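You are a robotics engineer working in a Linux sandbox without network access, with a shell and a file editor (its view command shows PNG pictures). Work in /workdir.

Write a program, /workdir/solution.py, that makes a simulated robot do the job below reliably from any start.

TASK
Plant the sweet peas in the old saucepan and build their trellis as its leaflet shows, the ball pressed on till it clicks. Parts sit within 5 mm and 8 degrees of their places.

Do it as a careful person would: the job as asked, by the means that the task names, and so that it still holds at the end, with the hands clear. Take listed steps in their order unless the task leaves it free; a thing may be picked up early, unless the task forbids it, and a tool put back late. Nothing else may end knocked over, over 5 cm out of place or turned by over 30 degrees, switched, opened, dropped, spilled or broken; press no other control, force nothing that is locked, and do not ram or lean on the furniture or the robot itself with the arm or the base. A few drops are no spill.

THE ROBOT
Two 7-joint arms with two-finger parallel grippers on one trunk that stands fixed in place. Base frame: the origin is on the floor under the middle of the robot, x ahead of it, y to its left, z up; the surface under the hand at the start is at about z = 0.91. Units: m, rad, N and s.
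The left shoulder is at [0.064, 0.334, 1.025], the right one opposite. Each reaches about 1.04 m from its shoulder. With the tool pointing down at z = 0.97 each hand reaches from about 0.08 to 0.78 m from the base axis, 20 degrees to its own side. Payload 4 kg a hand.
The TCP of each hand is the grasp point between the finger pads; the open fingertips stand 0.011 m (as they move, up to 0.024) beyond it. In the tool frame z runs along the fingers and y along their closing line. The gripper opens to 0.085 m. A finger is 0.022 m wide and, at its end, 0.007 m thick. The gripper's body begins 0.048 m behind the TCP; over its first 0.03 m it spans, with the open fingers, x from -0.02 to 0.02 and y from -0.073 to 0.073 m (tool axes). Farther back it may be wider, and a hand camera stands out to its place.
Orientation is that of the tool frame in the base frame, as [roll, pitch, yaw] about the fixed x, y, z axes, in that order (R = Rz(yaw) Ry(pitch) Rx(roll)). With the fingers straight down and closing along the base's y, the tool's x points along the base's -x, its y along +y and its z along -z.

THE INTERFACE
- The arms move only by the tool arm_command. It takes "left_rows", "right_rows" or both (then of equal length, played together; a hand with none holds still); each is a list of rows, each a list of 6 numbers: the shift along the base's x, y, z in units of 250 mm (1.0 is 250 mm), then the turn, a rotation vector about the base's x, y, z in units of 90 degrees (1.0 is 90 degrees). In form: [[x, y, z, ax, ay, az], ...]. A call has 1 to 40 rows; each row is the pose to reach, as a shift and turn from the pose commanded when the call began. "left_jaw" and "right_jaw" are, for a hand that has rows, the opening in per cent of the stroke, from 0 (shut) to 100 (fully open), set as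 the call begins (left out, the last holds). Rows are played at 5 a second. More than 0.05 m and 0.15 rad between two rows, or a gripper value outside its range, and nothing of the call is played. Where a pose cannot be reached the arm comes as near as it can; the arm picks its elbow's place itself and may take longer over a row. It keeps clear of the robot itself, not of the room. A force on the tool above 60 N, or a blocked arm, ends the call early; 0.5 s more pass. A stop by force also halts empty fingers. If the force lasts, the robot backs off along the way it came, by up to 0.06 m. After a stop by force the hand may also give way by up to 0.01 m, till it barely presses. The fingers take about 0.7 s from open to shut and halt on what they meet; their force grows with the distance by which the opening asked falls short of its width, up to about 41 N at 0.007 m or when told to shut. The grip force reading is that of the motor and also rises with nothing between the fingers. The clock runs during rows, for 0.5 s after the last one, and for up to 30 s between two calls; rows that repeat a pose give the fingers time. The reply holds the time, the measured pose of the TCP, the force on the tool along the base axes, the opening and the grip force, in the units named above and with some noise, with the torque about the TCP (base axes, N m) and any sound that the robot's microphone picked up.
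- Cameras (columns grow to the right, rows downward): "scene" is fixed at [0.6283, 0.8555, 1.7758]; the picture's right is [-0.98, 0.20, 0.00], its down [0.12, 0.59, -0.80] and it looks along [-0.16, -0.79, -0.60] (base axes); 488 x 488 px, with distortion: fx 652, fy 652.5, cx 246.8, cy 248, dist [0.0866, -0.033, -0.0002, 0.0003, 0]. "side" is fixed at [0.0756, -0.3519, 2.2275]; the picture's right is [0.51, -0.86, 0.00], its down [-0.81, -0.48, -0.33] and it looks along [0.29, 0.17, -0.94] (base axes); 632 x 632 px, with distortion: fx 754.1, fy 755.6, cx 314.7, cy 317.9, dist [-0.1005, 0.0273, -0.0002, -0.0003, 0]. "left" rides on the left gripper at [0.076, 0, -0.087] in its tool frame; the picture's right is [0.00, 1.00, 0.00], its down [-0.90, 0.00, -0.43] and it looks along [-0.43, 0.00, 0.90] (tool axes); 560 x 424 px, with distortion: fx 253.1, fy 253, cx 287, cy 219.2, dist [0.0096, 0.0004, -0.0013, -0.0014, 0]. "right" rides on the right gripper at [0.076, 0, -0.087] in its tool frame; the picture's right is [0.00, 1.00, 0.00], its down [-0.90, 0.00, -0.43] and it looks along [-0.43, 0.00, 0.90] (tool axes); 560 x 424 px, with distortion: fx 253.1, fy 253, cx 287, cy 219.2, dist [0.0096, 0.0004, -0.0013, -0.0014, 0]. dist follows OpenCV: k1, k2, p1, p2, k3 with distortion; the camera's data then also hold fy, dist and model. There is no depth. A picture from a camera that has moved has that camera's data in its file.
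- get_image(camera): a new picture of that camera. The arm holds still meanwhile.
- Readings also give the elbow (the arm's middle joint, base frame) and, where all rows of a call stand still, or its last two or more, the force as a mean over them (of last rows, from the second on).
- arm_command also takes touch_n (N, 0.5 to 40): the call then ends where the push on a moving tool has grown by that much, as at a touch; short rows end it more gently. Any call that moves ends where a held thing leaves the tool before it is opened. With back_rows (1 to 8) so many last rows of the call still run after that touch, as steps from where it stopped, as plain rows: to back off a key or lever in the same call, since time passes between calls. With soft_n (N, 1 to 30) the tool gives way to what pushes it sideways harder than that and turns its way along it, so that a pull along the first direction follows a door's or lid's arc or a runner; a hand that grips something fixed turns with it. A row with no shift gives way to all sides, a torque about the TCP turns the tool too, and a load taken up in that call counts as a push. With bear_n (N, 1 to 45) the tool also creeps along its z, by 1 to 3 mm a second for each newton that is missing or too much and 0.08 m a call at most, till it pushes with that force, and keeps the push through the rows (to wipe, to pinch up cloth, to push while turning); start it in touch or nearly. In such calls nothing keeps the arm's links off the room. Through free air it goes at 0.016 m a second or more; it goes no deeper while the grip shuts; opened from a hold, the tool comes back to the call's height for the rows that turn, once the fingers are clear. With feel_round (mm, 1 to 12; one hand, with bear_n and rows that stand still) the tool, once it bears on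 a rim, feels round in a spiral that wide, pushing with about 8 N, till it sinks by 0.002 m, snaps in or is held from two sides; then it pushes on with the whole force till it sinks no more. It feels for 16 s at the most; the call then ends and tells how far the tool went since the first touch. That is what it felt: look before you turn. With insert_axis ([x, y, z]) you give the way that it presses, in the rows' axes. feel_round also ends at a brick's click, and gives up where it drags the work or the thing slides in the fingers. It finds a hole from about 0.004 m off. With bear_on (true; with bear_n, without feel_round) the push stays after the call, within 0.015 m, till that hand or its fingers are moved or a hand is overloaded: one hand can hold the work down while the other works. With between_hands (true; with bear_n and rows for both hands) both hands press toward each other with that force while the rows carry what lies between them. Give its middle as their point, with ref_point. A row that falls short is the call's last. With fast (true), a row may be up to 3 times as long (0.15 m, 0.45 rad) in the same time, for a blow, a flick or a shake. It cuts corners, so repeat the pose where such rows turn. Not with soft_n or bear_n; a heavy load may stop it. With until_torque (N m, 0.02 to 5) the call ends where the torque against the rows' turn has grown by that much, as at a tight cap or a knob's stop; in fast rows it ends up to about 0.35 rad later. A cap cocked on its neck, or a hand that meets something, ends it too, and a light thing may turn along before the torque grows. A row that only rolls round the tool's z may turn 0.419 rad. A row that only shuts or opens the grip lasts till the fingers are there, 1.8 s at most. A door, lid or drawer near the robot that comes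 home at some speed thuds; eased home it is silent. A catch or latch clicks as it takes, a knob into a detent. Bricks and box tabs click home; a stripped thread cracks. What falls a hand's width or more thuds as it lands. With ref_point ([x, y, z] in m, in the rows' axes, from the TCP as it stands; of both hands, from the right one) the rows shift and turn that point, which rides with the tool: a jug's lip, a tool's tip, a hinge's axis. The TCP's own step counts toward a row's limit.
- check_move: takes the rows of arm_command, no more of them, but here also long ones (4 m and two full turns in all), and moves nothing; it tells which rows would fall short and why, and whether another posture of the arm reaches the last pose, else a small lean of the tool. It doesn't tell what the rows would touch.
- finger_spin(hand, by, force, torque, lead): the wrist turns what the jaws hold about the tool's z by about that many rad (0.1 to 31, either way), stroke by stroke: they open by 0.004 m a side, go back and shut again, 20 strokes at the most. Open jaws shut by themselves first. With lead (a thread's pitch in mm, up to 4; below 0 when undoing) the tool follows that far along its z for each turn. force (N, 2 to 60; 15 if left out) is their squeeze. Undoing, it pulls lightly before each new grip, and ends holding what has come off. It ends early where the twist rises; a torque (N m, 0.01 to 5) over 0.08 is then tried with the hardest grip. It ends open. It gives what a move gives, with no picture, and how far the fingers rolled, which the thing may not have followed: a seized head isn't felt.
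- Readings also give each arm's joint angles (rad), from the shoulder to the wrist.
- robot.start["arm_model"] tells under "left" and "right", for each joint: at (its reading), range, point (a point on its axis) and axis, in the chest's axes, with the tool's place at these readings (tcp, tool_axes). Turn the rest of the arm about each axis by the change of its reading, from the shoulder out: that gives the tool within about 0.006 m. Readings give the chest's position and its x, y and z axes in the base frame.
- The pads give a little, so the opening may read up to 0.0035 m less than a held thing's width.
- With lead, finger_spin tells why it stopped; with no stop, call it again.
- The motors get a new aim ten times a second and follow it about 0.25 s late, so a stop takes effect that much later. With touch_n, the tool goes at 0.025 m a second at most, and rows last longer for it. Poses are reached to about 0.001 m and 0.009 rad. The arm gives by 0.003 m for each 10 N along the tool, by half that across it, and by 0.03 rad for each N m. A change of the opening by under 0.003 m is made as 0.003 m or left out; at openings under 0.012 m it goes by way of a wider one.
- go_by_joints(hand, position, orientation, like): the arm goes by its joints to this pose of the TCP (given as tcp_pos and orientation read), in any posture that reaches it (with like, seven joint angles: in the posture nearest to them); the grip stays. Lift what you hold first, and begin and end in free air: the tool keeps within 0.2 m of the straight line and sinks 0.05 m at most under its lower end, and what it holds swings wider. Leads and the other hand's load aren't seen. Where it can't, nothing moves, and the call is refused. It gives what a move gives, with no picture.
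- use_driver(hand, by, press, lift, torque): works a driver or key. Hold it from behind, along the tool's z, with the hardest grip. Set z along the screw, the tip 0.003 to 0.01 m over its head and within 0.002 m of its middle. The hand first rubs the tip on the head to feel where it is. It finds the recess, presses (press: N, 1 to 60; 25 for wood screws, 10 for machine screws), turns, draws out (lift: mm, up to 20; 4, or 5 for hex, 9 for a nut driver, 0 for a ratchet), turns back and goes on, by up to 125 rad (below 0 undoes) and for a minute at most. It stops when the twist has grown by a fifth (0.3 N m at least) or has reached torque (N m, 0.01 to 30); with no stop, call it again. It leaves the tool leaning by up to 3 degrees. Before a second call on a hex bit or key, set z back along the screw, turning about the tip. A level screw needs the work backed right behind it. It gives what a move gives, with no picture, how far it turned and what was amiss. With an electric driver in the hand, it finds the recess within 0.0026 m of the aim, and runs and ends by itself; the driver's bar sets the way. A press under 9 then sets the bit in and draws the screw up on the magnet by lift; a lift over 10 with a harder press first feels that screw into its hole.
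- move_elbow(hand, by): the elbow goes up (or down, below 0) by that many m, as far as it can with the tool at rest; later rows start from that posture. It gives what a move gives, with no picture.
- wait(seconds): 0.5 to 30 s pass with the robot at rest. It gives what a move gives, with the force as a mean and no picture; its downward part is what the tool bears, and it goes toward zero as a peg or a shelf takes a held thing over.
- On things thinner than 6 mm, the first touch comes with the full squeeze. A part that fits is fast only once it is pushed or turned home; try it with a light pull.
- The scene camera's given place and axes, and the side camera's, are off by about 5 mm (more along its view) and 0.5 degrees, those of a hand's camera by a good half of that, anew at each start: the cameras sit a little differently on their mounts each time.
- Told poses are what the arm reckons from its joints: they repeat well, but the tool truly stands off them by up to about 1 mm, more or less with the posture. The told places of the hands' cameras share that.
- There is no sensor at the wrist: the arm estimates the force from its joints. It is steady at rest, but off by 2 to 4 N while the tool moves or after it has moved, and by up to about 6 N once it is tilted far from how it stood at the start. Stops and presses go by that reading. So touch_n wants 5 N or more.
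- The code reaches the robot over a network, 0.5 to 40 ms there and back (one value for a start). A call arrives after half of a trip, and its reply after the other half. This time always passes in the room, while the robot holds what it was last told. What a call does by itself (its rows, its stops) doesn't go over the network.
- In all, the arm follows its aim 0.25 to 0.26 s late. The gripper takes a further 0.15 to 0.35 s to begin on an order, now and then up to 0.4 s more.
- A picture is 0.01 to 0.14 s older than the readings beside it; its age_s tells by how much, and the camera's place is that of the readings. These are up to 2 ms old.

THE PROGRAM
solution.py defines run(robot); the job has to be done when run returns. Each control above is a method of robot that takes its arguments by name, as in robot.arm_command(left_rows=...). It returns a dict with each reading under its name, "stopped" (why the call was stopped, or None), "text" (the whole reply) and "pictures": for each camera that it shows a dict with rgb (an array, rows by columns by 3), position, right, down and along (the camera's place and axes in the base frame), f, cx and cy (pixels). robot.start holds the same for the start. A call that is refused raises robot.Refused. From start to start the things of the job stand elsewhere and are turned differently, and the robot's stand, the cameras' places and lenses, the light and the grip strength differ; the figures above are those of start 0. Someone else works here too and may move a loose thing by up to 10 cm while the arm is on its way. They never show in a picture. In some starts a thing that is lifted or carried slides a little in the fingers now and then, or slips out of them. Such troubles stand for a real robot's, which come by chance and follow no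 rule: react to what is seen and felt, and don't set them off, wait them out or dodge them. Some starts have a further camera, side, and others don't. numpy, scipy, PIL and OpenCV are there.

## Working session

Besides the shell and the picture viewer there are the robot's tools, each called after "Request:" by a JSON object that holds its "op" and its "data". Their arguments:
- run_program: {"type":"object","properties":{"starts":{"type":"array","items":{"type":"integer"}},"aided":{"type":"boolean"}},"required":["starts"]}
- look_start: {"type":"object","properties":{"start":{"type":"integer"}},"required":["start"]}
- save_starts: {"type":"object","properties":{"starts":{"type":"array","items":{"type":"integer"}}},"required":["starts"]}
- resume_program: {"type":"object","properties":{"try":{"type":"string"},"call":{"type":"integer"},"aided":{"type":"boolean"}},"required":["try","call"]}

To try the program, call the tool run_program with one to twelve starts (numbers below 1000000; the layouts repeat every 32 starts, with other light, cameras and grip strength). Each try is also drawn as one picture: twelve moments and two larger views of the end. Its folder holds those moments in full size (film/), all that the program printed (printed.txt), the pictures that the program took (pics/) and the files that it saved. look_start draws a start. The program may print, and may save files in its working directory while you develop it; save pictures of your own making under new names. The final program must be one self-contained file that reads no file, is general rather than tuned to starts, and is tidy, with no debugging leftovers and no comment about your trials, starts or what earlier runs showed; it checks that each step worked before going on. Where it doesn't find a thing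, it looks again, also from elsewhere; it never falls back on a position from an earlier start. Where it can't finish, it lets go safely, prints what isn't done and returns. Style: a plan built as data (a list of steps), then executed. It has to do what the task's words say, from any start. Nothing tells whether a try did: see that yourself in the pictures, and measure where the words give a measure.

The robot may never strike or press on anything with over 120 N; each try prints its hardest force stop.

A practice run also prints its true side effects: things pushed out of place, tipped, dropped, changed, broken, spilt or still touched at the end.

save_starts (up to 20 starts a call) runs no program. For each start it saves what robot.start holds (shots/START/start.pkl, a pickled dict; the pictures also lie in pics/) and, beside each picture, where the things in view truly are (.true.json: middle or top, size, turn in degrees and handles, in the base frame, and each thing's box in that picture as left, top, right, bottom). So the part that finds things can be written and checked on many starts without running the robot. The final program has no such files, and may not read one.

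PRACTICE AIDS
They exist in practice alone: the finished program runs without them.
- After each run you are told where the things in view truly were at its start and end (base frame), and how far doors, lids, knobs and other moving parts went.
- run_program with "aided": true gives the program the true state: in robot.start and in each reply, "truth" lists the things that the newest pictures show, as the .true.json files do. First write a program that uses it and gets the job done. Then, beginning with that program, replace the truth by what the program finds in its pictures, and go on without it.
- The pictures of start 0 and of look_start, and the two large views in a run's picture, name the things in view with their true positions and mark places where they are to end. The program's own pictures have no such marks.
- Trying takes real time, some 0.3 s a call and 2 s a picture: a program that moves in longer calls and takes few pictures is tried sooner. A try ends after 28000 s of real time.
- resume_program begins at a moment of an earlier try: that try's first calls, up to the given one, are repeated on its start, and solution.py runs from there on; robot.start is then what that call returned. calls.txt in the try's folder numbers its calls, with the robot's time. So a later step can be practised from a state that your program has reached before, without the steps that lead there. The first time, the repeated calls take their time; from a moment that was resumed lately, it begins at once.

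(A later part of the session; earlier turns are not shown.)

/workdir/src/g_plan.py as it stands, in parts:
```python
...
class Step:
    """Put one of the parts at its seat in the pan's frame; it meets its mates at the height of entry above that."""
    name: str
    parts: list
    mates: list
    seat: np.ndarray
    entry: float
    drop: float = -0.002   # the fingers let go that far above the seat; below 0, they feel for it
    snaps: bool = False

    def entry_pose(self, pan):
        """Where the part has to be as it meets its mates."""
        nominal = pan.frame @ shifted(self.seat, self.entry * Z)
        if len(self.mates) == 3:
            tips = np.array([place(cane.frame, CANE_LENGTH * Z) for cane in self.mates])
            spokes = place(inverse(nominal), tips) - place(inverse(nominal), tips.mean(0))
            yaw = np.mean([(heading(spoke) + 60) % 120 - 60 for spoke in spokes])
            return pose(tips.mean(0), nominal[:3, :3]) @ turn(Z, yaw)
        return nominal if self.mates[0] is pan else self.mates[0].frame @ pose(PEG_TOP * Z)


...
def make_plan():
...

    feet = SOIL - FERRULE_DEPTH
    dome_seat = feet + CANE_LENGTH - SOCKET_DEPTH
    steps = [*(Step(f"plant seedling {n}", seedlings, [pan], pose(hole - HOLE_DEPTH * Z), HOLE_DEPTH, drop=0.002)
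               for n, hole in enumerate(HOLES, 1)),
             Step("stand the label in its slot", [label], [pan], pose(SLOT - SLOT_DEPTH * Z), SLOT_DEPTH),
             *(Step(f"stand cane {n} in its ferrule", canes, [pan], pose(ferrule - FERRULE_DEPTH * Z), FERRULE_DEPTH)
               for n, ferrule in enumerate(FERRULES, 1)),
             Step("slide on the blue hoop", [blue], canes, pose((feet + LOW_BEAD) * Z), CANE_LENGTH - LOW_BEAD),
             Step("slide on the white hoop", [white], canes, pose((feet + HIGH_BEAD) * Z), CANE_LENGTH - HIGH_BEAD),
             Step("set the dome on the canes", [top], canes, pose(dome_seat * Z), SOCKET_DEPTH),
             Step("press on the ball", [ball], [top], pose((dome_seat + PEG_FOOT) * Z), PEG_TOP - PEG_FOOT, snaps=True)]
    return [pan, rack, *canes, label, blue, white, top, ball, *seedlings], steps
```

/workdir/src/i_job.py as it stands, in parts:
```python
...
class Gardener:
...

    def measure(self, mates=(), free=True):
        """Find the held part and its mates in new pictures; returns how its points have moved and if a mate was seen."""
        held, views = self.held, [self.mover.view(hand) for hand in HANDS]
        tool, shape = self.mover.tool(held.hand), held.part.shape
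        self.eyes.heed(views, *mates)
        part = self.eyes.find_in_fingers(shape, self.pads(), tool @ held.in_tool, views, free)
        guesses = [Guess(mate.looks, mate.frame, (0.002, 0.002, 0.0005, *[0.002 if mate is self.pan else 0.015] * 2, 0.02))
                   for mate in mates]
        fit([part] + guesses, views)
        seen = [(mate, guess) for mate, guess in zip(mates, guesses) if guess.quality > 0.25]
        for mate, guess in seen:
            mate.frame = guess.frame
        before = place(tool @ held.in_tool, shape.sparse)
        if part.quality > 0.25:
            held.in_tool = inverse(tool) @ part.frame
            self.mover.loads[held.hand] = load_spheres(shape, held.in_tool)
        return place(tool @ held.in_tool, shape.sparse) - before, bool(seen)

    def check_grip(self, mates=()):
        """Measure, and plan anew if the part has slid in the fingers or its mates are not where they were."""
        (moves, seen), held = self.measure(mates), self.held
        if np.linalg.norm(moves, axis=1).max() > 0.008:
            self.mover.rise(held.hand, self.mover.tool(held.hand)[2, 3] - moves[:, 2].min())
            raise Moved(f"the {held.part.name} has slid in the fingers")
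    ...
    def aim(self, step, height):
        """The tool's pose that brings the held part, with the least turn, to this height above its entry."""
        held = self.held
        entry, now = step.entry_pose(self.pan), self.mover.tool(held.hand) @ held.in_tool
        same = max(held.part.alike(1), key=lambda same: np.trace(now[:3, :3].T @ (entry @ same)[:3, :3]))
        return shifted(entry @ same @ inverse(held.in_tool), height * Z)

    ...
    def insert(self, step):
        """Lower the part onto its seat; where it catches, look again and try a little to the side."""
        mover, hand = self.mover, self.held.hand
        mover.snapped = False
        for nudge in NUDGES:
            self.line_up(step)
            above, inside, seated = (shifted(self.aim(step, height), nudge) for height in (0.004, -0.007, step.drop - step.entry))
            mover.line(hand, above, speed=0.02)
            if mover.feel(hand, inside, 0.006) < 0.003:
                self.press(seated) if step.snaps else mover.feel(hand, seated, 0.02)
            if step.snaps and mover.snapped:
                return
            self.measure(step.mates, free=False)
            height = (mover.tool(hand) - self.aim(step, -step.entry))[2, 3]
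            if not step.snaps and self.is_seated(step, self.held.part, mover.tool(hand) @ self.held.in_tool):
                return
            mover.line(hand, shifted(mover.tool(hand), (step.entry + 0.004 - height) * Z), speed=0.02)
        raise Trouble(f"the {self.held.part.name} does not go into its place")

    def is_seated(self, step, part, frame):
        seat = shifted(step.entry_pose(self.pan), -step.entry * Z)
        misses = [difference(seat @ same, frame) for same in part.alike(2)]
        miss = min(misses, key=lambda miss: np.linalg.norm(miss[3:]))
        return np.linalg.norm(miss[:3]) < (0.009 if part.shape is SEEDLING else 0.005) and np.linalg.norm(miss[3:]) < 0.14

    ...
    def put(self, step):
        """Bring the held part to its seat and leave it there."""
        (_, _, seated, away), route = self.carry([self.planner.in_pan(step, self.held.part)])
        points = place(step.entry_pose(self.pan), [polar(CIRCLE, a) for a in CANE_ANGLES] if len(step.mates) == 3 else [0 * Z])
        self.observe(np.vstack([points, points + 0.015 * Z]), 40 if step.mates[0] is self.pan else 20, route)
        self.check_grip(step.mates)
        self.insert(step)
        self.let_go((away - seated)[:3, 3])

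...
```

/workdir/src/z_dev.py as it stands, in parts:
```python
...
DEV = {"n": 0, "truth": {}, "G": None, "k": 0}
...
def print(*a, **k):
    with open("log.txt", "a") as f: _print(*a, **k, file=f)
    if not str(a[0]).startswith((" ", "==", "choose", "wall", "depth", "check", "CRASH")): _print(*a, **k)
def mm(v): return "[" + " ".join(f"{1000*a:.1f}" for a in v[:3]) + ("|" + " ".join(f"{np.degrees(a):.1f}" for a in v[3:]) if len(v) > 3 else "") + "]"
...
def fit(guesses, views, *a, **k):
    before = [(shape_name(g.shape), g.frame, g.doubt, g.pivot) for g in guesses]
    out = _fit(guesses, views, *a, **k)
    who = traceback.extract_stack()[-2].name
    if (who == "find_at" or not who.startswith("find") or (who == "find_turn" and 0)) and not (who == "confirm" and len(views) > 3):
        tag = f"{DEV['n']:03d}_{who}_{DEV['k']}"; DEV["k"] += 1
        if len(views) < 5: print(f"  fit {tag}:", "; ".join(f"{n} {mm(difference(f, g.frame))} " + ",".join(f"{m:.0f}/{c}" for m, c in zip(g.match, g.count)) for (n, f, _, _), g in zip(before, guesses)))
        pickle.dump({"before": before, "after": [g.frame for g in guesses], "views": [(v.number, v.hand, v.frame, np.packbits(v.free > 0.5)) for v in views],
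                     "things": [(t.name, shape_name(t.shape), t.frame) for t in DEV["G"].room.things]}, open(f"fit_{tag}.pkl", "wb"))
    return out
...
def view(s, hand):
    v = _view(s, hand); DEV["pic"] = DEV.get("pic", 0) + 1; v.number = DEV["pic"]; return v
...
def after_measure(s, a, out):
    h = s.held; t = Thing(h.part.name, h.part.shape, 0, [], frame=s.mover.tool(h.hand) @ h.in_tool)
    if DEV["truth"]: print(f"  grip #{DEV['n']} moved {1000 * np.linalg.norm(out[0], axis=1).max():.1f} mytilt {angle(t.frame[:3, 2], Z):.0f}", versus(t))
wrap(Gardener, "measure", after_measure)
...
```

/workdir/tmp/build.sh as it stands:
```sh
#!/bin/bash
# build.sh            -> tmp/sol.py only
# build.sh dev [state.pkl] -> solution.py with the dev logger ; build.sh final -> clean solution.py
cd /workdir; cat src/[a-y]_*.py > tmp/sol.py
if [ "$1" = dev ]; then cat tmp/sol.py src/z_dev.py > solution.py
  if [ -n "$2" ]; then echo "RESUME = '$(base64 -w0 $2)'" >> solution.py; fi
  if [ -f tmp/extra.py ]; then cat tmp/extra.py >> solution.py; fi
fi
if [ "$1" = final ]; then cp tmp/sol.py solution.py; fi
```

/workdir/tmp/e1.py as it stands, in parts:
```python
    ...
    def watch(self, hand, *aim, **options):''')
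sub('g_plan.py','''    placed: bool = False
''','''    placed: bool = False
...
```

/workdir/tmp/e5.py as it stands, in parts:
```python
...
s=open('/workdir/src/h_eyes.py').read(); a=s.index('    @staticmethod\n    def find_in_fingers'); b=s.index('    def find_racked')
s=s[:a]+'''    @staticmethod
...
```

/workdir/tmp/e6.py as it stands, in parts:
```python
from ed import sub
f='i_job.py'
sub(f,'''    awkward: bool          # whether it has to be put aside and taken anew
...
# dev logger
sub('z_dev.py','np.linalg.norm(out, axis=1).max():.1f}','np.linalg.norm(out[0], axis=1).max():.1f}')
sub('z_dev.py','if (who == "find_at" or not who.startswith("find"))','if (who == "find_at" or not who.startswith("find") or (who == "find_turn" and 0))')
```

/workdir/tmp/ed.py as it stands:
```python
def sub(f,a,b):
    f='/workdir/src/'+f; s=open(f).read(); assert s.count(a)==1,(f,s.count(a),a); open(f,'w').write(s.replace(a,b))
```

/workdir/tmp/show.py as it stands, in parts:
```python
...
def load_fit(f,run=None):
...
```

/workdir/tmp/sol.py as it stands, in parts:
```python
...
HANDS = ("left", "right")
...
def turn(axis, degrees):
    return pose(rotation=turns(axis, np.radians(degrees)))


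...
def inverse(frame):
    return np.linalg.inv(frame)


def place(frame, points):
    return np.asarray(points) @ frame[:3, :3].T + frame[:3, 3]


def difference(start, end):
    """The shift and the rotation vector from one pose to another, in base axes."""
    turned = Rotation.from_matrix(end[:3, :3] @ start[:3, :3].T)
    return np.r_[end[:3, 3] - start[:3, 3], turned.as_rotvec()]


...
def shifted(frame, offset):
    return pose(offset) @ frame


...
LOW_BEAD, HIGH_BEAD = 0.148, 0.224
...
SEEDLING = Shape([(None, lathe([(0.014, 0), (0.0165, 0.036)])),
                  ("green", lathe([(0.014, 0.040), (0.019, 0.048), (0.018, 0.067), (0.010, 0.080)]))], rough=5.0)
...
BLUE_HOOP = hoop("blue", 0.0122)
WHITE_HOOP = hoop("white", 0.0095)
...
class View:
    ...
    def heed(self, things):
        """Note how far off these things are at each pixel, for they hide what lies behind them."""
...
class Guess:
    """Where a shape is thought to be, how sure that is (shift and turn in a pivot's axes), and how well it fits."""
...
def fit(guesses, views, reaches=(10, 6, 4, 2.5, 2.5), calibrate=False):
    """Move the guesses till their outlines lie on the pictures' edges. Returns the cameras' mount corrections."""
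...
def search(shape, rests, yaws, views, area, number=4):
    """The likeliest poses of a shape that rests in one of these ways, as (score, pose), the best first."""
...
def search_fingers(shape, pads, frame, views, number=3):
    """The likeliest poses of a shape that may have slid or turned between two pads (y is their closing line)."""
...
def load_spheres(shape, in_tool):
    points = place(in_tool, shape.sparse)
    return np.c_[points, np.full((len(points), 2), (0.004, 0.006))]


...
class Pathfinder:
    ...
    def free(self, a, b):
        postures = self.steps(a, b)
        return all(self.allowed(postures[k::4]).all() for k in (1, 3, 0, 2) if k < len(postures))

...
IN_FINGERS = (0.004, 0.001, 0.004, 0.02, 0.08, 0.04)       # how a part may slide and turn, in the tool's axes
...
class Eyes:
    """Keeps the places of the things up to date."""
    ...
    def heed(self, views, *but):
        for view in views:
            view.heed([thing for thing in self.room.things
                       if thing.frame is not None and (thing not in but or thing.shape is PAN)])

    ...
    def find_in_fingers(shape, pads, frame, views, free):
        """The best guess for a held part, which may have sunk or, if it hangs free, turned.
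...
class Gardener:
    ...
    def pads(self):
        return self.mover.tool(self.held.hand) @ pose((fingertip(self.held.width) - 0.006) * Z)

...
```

View /workdir/tmp/a.png

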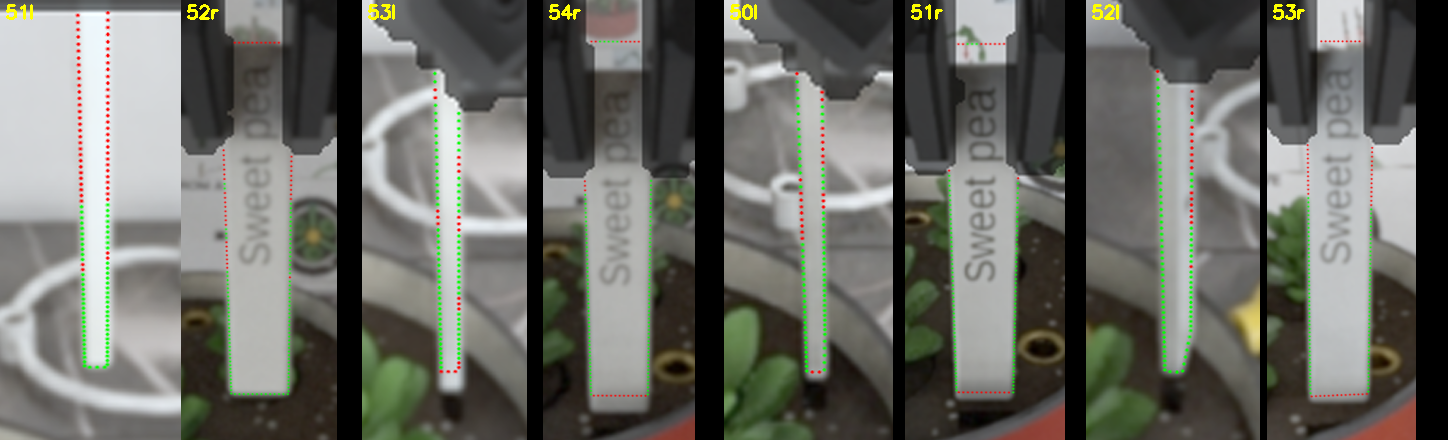

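```bash
cd /workdir/tmp; cat > e30.py <<'E'
from ed import sub
sub('c_vision','def fit(guesses, views, reaches=(10, 6, 4, 2.5, 2.5), calibrate=False):','def fit(guesses, views, reaches=COARSE, calibrate=False):')
sub('c_vision','''MOUNT_DOUBT = (0.004, 0.004, 0.004, 0.008, 0.008, 0.008)
''','''MOUNT_DOUBT = (0.004, 0.004, 0.004, 0.008, 0.008, 0.008)
COARSE, FINE = (10, 6, 4, 2.5, 2.5), (4, 4, 2.5)       # how far off (pixels) an edge is looked for, round by round
''')
sub('h_eyes','fit([guess], views, reaches=(4, 4, 2.5))','fit([guess], views, FINE)')
sub('h_eyes','''        """The best guess for a held part, which may have sunk or, if it hangs free, turned.

        The farther a guess is from where the part was, the better it has to fit."""
        guesses = [Guess(shape, frame, IN_FINGERS, pads)]
        fit(guesses, views)
        frames = [shifted(frame, -depth * Z) for depth in (0.006, 0.012, 0.018, 0.024)]
        if free and shape is not SEEDLING:
            frames += search_fingers(shape, pads, frame, views)
        for guess in [Guess(shape, other_frame, IN_FINGERS, pads) for other_frame in frames]:
''','''        """The best guess for a held part, which may have slid or turned if it hangs free.

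        The farther a guess is from where the part was, the better it has to fit."""
        guesses = [Guess(shape, frame, IN_FINGERS, pads)]
        fit(guesses, views, FINE)
        frames = [shifted(frame, -depth * Z) for depth in (0, 0.006, 0.012, 0.018, 0.024)]
        if shape is not SEEDLING:
            frames += search_fingers(shape, pads, frame, views)
        if shape in (BLUE_HOOP, WHITE_HOOP):
            frames += [frame @ turn(Z, way * degrees) for way, degrees in product((1, -1), (6, 12, 18, 24))]
        for guess in [Guess(shape, other_frame, IN_FINGERS, pads) for other_frame in frames]:
''')
sub('h_eyes','def find_in_fingers(shape, pads, frame, views, free):','def find_in_fingers(shape, pads, frame, views):')
sub('h_eyes','which may have slid or turned if it hangs free.','which may have slid or turned between the pads.')
E
python e30.py; bash build.sh; cat > t19.py <<'E'
# in-finger estimate against logged truth, for free measures; prior = truth (+ simulated slides)
from show import *
import re
KINDS=sys.argv[1].split(','); res={}
for run in sorted(sum([glob.glob(f'/workdir/runs/{p}') for p in sys.argv[2:]],[])):
    L=open(run+'/log.txt').read().splitlines(); touched=False; k=0
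    for i,l in enumerate(L):
        if l.startswith('choose'): touched=False; k=0
        if 'touch=6' in l: touched=True
        m=re.match(r'  fit (\d+_measure_\d+): (\w+) .*; ',l)
        if not m or touched or m[2] not in KINDS: continue
        k+=1
        if k>2: continue
        g=re.search(r'err\[\S+ \S+ (\S+)\].*yaw (\S+) \(mine (\S+)\)',L[i+1])
        if not g: continue
        ez,y,mine=map(float,g.groups())
        d=load_fit(f'{run}/fit_{m[1]}.pkl'); pads=d['before'][0][3]; shape=d['shapes'][0]; true=d['after'][0]
        if m[2]=='LABEL': true=shifted(true@turn(Z,y-mine),-ez/1000*Z)
        if 'HOOP' in m[2]: true=true@turn(Z,(y-mine+60)%120-60)
        cases={'same':true,'slid4':shifted(true,0.004*Z),'slid9':shifted(true,0.009*Z),'up3':shifted(true,-0.003*Z)}
        if 'HOOP' in m[2]: cases={'same':true,'turn13':true@turn(Z,13),'turn-8':true@turn(Z,-8)}
        for name,prior in cases.items():
            g=Eyes.find_in_fingers(shape,pads,prior,d['views']); fit([g],d['views'],(2.5,2.5))
            e=np.linalg.norm(place(g.frame,shape.sparse)-place(true,shape.sparse),axis=1).max()
            res.setdefault((m[2],name),[]).append((run[-7:],m[1][:3],round(1000*e,1)))
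for k,v in sorted(res.items()): print(k,len(v),'median',np.median([x[2] for x in v]),[x for x in v if x[2]>2.6])
E
(time python t19.py LABEL '023_*' > o1.txt) 2>&1 | grep real & (time python t19.py WHITE_HOOP,BLUE_HOOP '023_*' > o2.txt) 2>&1 | grep real; wait; cat o1.txt o2.txt
```

```text
real	0m0.673s
real	0m0.803sTraceback (most recent call last):
  File "/workdir/tmp/e30.py", line 2, in <module>
    sub('c_vision','def fit(guesses, views, reaches=(10, 6, 4, 2.5, 2.5), calibrate=False):','def fit(guesses, views, reaches=COARSE, calibrate=False):')
    ~~~^^^^^^^^^^^^^^^^^^^^^^^^^^^^^^^^^^^^^^^^^^^^^^^^^^^^^^^^^^^^^^^^^^^^^^^^^^^^^^^^^^^^^^^^^^^^^^^^^^^^^^^^^^^^^^^^^^^^^^^^^^^^^^^^^^^^^^^^^^^^^^^^^^
  File "/workdir/tmp/ed.py", line 2, in sub
    f='/workdir/src/'+f; s=open(f).read(); assert s.count(a)==1,(f,s.count(a),a); open(f,'w').write(s.replace(a,b))
                           ~~~~^^^
FileNotFoundError: [Errno 2] No such file or directory: '/workdir/src/c_vision'
```

```bash
cd /workdir/tmp; sed -i -E "s/^sub\('([a-z]_[a-z]+)'/sub('\1.py'/" e30.py; python e30.py && bash build.sh; cd /workdir/tmp; (time python t19.py LABEL '023_*' > o1.txt) 2>&1 | tail -3 & (time python t19.py WHITE_HOOP,BLUE_HOOP '023_*' > o2.txt) 2>&1 | tail -3; wait; cat o1.txt o2.txt
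```

```text
real	0m28.345s
user	0m28.005s
sys	0m0.045s
real	2m32.815s
user	2m31.623s
sys	0m0.142s
('LABEL', 'same') 24 median 0.9 []
('LABEL', 'slid4') 24 median 0.95 []
('LABEL', 'slid9') 24 median 0.9 []
('LABEL', 'up3') 24 median 0.9 []
('BLUE_HOOP', 'same') 12 median 0.7 []
('BLUE_HOOP', 'turn-8') 12 median 0.7 []
('BLUE_HOOP', 'turn13') 12 median 0.7 []
('WHITE_HOOP', 'same') 14 median 0.7 [('start12', '333', np.float64(3.1))]
('WHITE_HOOP', 'turn-8') 14 median 1.1 [('start12', '333', np.float64(3.1))]
('WHITE_HOOP', 'turn13') 14 median 0.7 [('start12', '333', np.float64(3.2))]
```

```bash
cd /workdir/tmp; cat > e31.py <<'E'
from ed import sub
sub('i_job.py','''    def measure(self, mates=(), free=True):
        """Find the held part and its mates in new pictures; returns how its points have moved and if a mate was seen."""
        held, views = self.held, [self.mover.view(hand) for hand in HANDS]
        tool, shape = self.mover.tool(held.hand), held.part.shape
        self.eyes.heed(views, *mates)
        part = self.eyes.find_in_fingers(shape, self.pads(), tool @ held.in_tool, views, free)
        guesses = [Guess(mate.looks, mate.frame, (0.002, 0.002, 0.0005, *[0.002 if mate is self.pan else 0.015] * 2, 0.02))
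                   for mate in mates]
        fit([part] + guesses, views)
        seen = [(mate, guess) for mate, guess in zip(mates, guesses) if guess.quality > 0.25]
        for mate, guess in seen:
            mate.frame = guess.frame
        before = place(tool @ held.in_tool, shape.sparse)
        if part.quality > 0.25:
            held.in_tool = inverse(tool) @ part.frame
            self.mover.loads[held.hand] = load_spheres(shape, held.in_tool)
        return place(tool @ held.in_tool, shape.sparse) - before, bool(seen)

    def check_grip(self, mates=()):
        """Measure, and plan anew if the part has slid in the fingers or its mates are not where they were."""
        (moves, seen), held = self.measure(mates), self.held
        if np.linalg.norm(moves, axis=1).max() > 0.008:
''','''    def measure(self, mates=(), half_hidden=False):
        """Find the held part and its mates in new pictures; returns its pose in the tool and whether a mate was seen."""
        held, views = self.held, [self.mover.view(hand) for hand in HANDS]
        tool = self.mover.tool(held.hand)
        self.eyes.heed(views, *mates)
        part = Guess(held.part.shape, tool @ held.in_tool, IN_FINGERS, self.pads())
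        if not half_hidden:
            part = self.eyes.find_in_fingers(part.shape, part.pivot, part.frame, views)
        guesses = [Guess(mate.looks, mate.frame, (0.002, 0.002, 0.0005, *[0.002 if mate is self.pan else 0.015] * 2, 0.02))
                   for mate in mates]
        fit(guesses, views)
        fit([part] + guesses, views, FINE)
        seen = [(mate, guess) for mate, guess in zip(mates, guesses) if guess.quality > 0.25]
        for mate, guess in seen:
            mate.frame = guess.frame
        return inverse(tool) @ part.frame if part.quality > 0.25 else held.in_tool, bool(seen)

    def check_grip(self, mates=()):
        """Measure, and plan anew if the part has slid in the fingers or its mates are not where they were."""
        (in_tool, seen), held = self.measure(mates), self.held
        tool, points = self.mover.tool(held.hand), held.part.shape.sparse
        moves = place(tool @ in_tool, points) - place(tool @ held.in_tool, points)
        held.in_tool, self.mover.loads[held.hand] = in_tool, load_spheres(held.part.shape, in_tool)
        if np.linalg.norm(moves, axis=1).max() > 0.008:
''')
sub('i_job.py','''            self.measure(step.mates, free=False)
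            height = (mover.tool(hand) - self.aim(step, -step.entry))[2, 3]
            if not step.snaps and self.is_seated(step, self.held.part, mover.tool(hand) @ self.held.in_tool):
                return
''','''            in_tool, _ = self.measure(step.mates, half_hidden=step.mates[0] is self.pan)
            if not step.snaps and self.is_seated(step, self.held.part, mover.tool(hand) @ in_tool):
                self.held.in_tool = in_tool
                return
            height = (mover.tool(hand) - self.aim(step, -step.entry))[2, 3]
''')
sub('i_job.py','''40 if step.mates[0] is self.pan else 20, route)''','''step.watch_from, route)''')
sub('g_plan.py','''    snaps: bool = False
''','''    snaps: bool = False
    watch_from: int = 40   # the elevation of the second camera (degrees)
''')
sub('g_plan.py','''CANE_LENGTH - LOW_BEAD),''','''CANE_LENGTH - LOW_BEAD, watch_from=20),''')
sub('g_plan.py','''CANE_LENGTH - HIGH_BEAD),''','''CANE_LENGTH - HIGH_BEAD, watch_from=50),''')
sub('g_plan.py','''SOCKET_DEPTH),
''','''SOCKET_DEPTH, watch_from=20),
''')
sub('g_plan.py','''snaps=True)]''','''snaps=True, watch_from=20)]''')
sub('z_dev.py','''frame=s.mover.tool(h.hand) @ h.in_tool)
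    if DEV["truth"]: print(f"  grip #{DEV['n']} moved {1000 * np.linalg.norm(out[0], axis=1).max():.1f}''','''frame=s.mover.tool(h.hand) @ out[0])
    if DEV["truth"]: print(f"  grip #{DEV['n']} moved {1000 * np.linalg.norm(place(out[0], t.shape.sparse) - place(h.in_tool, t.shape.sparse), axis=1).max():.1f}''')
sub('z_dev.py','''    if (who == "find_at"''','''    if who == "measure" and not a:
        if guesses: print("  mates", "; ".join(mm(difference(f, g.frame)) for (n, f, _, _), g in zip(before, guesses)))
        return out
    if (who == "find_at"''')
E
python e31.py && cat dry.sh && timeout 500 bash dry.sh 2 2>&1 | tail -5
```

```text
#!/bin/bash
cd /workdir/tmp; export OMP_NUM_THREADS=1 OPENBLAS_NUM_THREADS=1
python -u fake.py 0 1 2 3 4 5 6 7 > f1.txt 2>&1 &
python -u fake.py 8 9 10 11 12 13 14 15 > f2.txt 2>&1 &
wait
```

```bash
cd /workdir/tmp; pkill -f fake.py; grep -c half_hidden ../src/i_job.py; grep -c watch_from ../src/g_plan.py; grep -c "mates\"" ../src/z_dev.py; tail -4 f1.txt f2.txt | cut -c1-200; cat fake.py
```

```text
3
5
1
"""kinematics-only dry run with truth as vision"""
import sys,time,traceback,warnings; warnings.simplefilter('ignore')
import sol
from dev import *
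class Refused(Exception): pass
class Fake:
    Refused=Refused
    def __init__(s,n):
        s.start=cam.start(n); s.r=dict(s.start); s.arms={h:Arm(s.start,h) for h in HANDS}; s.t=0; s.n=0; s.grip=None
    def set(s,h,q):
        T=s.arms[h].forward(q[None])[0][0]; s.r[h+'_joint angles']=list(q); s.r[h+'_tcp_pos']=T[:3,3]; s.r[h+'_orientation']=Rotation.from_matrix(T[:3,:3]).as_euler('xyz'); s.r['stopped']=None; s.r['text']=''; s.n+=1
        return dict(s.r)
    def go_by_joints(s,hand,position,orientation,like):
        s.t+=0.7+3*np.abs(np.array(like)-s.r[hand+'_joint angles']).max(); return s.set(hand,np.array(like))
    def arm_command(s,**k):
        h='left' if 'left_rows' in k else 'right'; q=np.array(s.r[h+'_joint angles']); T=s.arms[h].forward(q[None])[0][0]
        if h+'_jaw' in k: s.r[h+'_width']=k[h+'_jaw']*0.00085 if not s.grip else s.next
        for r in k[h+'_rows']:
            r=np.array(r)*np.repeat([0.25,np.pi/2],3); G=pose(T[:3,3]+r[:3],twist(r)[:3,:3]@T[:3,:3]); q2,ok=s.arms[h].follow(q[None],G); q=q2[0]; s.t+=0.2
            if not ok[0] or s.arms[h].slack(q)<0: print('   !! line unreachable',h,s.arms[h].slack(q)); break
        s.t+=0.5
        return s.set(h,q)
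NAMES={'old red saucepan':'saucepan','cane rack':'rack','beaded cane':'cane','sweet pea label':'label','blue trellis hoop':'blue','white trellis hoop':'white','green trellis dome':'dome','yellow ball finial':'ball','sweet pea seedling':'seedling'}
def setup(n):
    F=Fake(n); G=Gardener(F); T=true_frames(truth(n)); G.room.measure(start_views(n)); G.room.wall=round(G.room.wall/0.05)*0.05+0.001
    fr={NAMES[k]:v for k,v in T.items() if k in NAMES}
    if 'ball' in fr:
        t=[t for t in truth(n) if 'ball' in t['name']][0]; fr['ball']=[pose(t['centre'])@turn(Z,t['yaw'])@turn(Y,90)@pose((0,0,-0.0197))]
    if 'rack' not in fr: fr['rack']=[pose(np.mean([f[:3,3] for f in fr['cane']+fr['label']],0)-0.005*Z,fr['label'][0][:3,:3])]
    def find(thing,*a,**k):
        if thing.frame is None:
            l=fr.get(thing.name.split()[0])
            if l: thing.frame=l.pop()
            else: G.room.things.remove(thing); [st.parts.remove(thing) for st in G.steps if thing in st.parts]; print('  no truth for',thing.name)
        return True
    G.eyes.find=G.eyes.spot=find; G.eyes.confirm=lambda *a:True; G.eyes.heed=lambda *a:None
    class V: hand='left'; told=np.eye(4)
    G.mover.view=lambda h:V(); sol.fit=lambda *a,**k:{h:np.eye(4) for h in HANDS}; G.room.measure=lambda v:None
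    def check(step,part,hand):
        if np.linalg.norm((part.frame-step.entry_pose(G.pan))[:2,3])>0.02: return False
        part.placed=True; part.frame=G.pan.frame@step.seat if step.parts[0].period!=120 else shifted(part.frame,((G.pan.frame@step.seat)[2,3]-part.frame[2,3])*Z); return True
    G.check=check; G.press=lambda st:setattr(G.mover,'snapped',True); G.measure=lambda *a,**k:(np.zeros((1,3)),True); G.glance=lambda:None; G.log=[]; ch=G.choose
    def choose(st):
        o=ch(st); tz=o[3].tool[:3,:3]; F.next=o[3].width; G.log.append(f'[{o[2]} aside {int(o[1])} lee {G.room.leeway} w {o[3].width} tilt {angle(tz[:,2],-Z):.0f} cost {o[3].cost:.1f}]'); return o
    G.choose=choose
    jaw=G.mover.jaw
    def j(h,w):
        F.grip=abs(w-0.03)<1e-6 and F.next==0.038 or w<0.002; return jaw(h,w)
    G.mover.jaw=j
    return F,G
import pickle
def dump(G,n):
    pickle.dump({'things':{t.name:(t.frame,t.placed) for t in G.room.things},'r':G.mover.readings,'held':G.held and (G.held.part.name,G.held.hand,G.held.in_tool,G.held.width,None),'loads':G.mover.loads},open(f'/tmp/fake{n}.pkl','wb'))
def undump(n):
    F,G=setup(n); d=pickle.load(open(f'/tmp/fake{n}.pkl','rb')); G.room.floor=TABLE
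    for t in list(G.room.things):
        if t.name in d['things']: t.frame,t.placed=d['things'][t.name]
    F.r=dict(d['r']); G.mover.readings=F.r; G.mover.loads=d['loads']
    if d['held']: G.held=Held([t for t in G.room.things if t.name==d['held'][0]][0],*d['held'][1:],False)
    return G,G.steps[sum(t.placed for t in G.room.things)]
if __name__=='__main__':
  sol.print=lambda *a:None if a[0] in ('depth',) else print('   ',*a)
  for n in map(int,sys.argv[1:]):
    t0=time.time(); F,G=setup(n); print(f'== {n} wall {G.room.wall:.3f} back {G.room.back:.3f}')
    try:
        G.eyes.survey(); print(f'survey cpu {time.time()-t0:.1f} sim {F.t:.0f} calls {F.n}')
        for st in G.steps:
            t0=time.time(); s0=F.t; n0=F.n; G.cur=st
            if not [p for p in st.parts if not p.placed]: continue
            G.carry_out(st); print(f'{st.name:30s}',*G.log,f'cpu {time.time()-t0:.1f} sim {F.t-s0:.0f} calls {F.n-n0}'); G.log.clear()
        G.clear_away()
    except Trouble as e: print('TROUBLE',e,[f.name for f in traceback.extract_tb(e.__traceback__)]); dump(G,n)tail: option used in invalid context -- 4
```

```bash
cd /workdir/tmp; sed -i 's/G.measure=lambda \*a,\*\*k:(np.zeros((1,3)),True)/G.measure=lambda *a,**k:(G.held.in_tool,True)/' fake.py; bash build.sh dev; cd /workdir/tmp; OMP_NUM_THREADS=1 timeout 400 python -u fake.py 2 2>&1 | cut -c1-150 | tail -n 14; python -c "import ast;ast.parse(open('/workdir/solution.py').read())"; ls extra.py 2>/dev/null
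```

```text
== 2 wall -0.499 back 0.667
survey cpu 5.7 sim 53 calls 20
plant seedling 1               [right aside 0 lee 0 w 0.038 tilt 0 cost 0.0] cpu 2.8 sim 35 calls 21
plant seedling 2               [right aside 0 lee 0 w 0.038 tilt 0 cost 0.0] cpu 2.8 sim 27 calls 18
plant seedling 3               [right aside 0 lee 0 w 0.038 tilt 0 cost 0.0] cpu 3.3 sim 29 calls 20
stand the label in its slot    [right aside 0 lee 0 w 0.016 tilt 44 cost 0.4] cpu 2.6 sim 39 calls 22
stand cane 1 in its ferrule    [right aside 0 lee 0 w 0.008 tilt 60 cost 0.2] cpu 1.8 sim 26 calls 17
stand cane 2 in its ferrule    [right aside 0 lee 0 w 0.008 tilt 60 cost 0.2] cpu 2.1 sim 29 calls 18
stand cane 3 in its ferrule    [right aside 0 lee 0 w 0.008 tilt 60 cost 0.2] cpu 1.7 sim 26 calls 16
slide on the blue hoop         [left aside 0 lee 0.002 w 0.0244 tilt 40 cost 0.8] cpu 3.9 sim 47 calls 24
slide on the white hoop        [right aside 0 lee 0 w 0.0186 tilt 50 cost 0.0] cpu 3.9 sim 48 calls 23
set the dome on the canes      [right aside 0 lee 0 w 0.007 tilt 45 cost 0.0] cpu 4.6 sim 40 calls 23
press on the ball              [right aside 0 lee 0 w 0.03 tilt 88 cost 0.9] cpu 4.5 sim 30 calls 18
```

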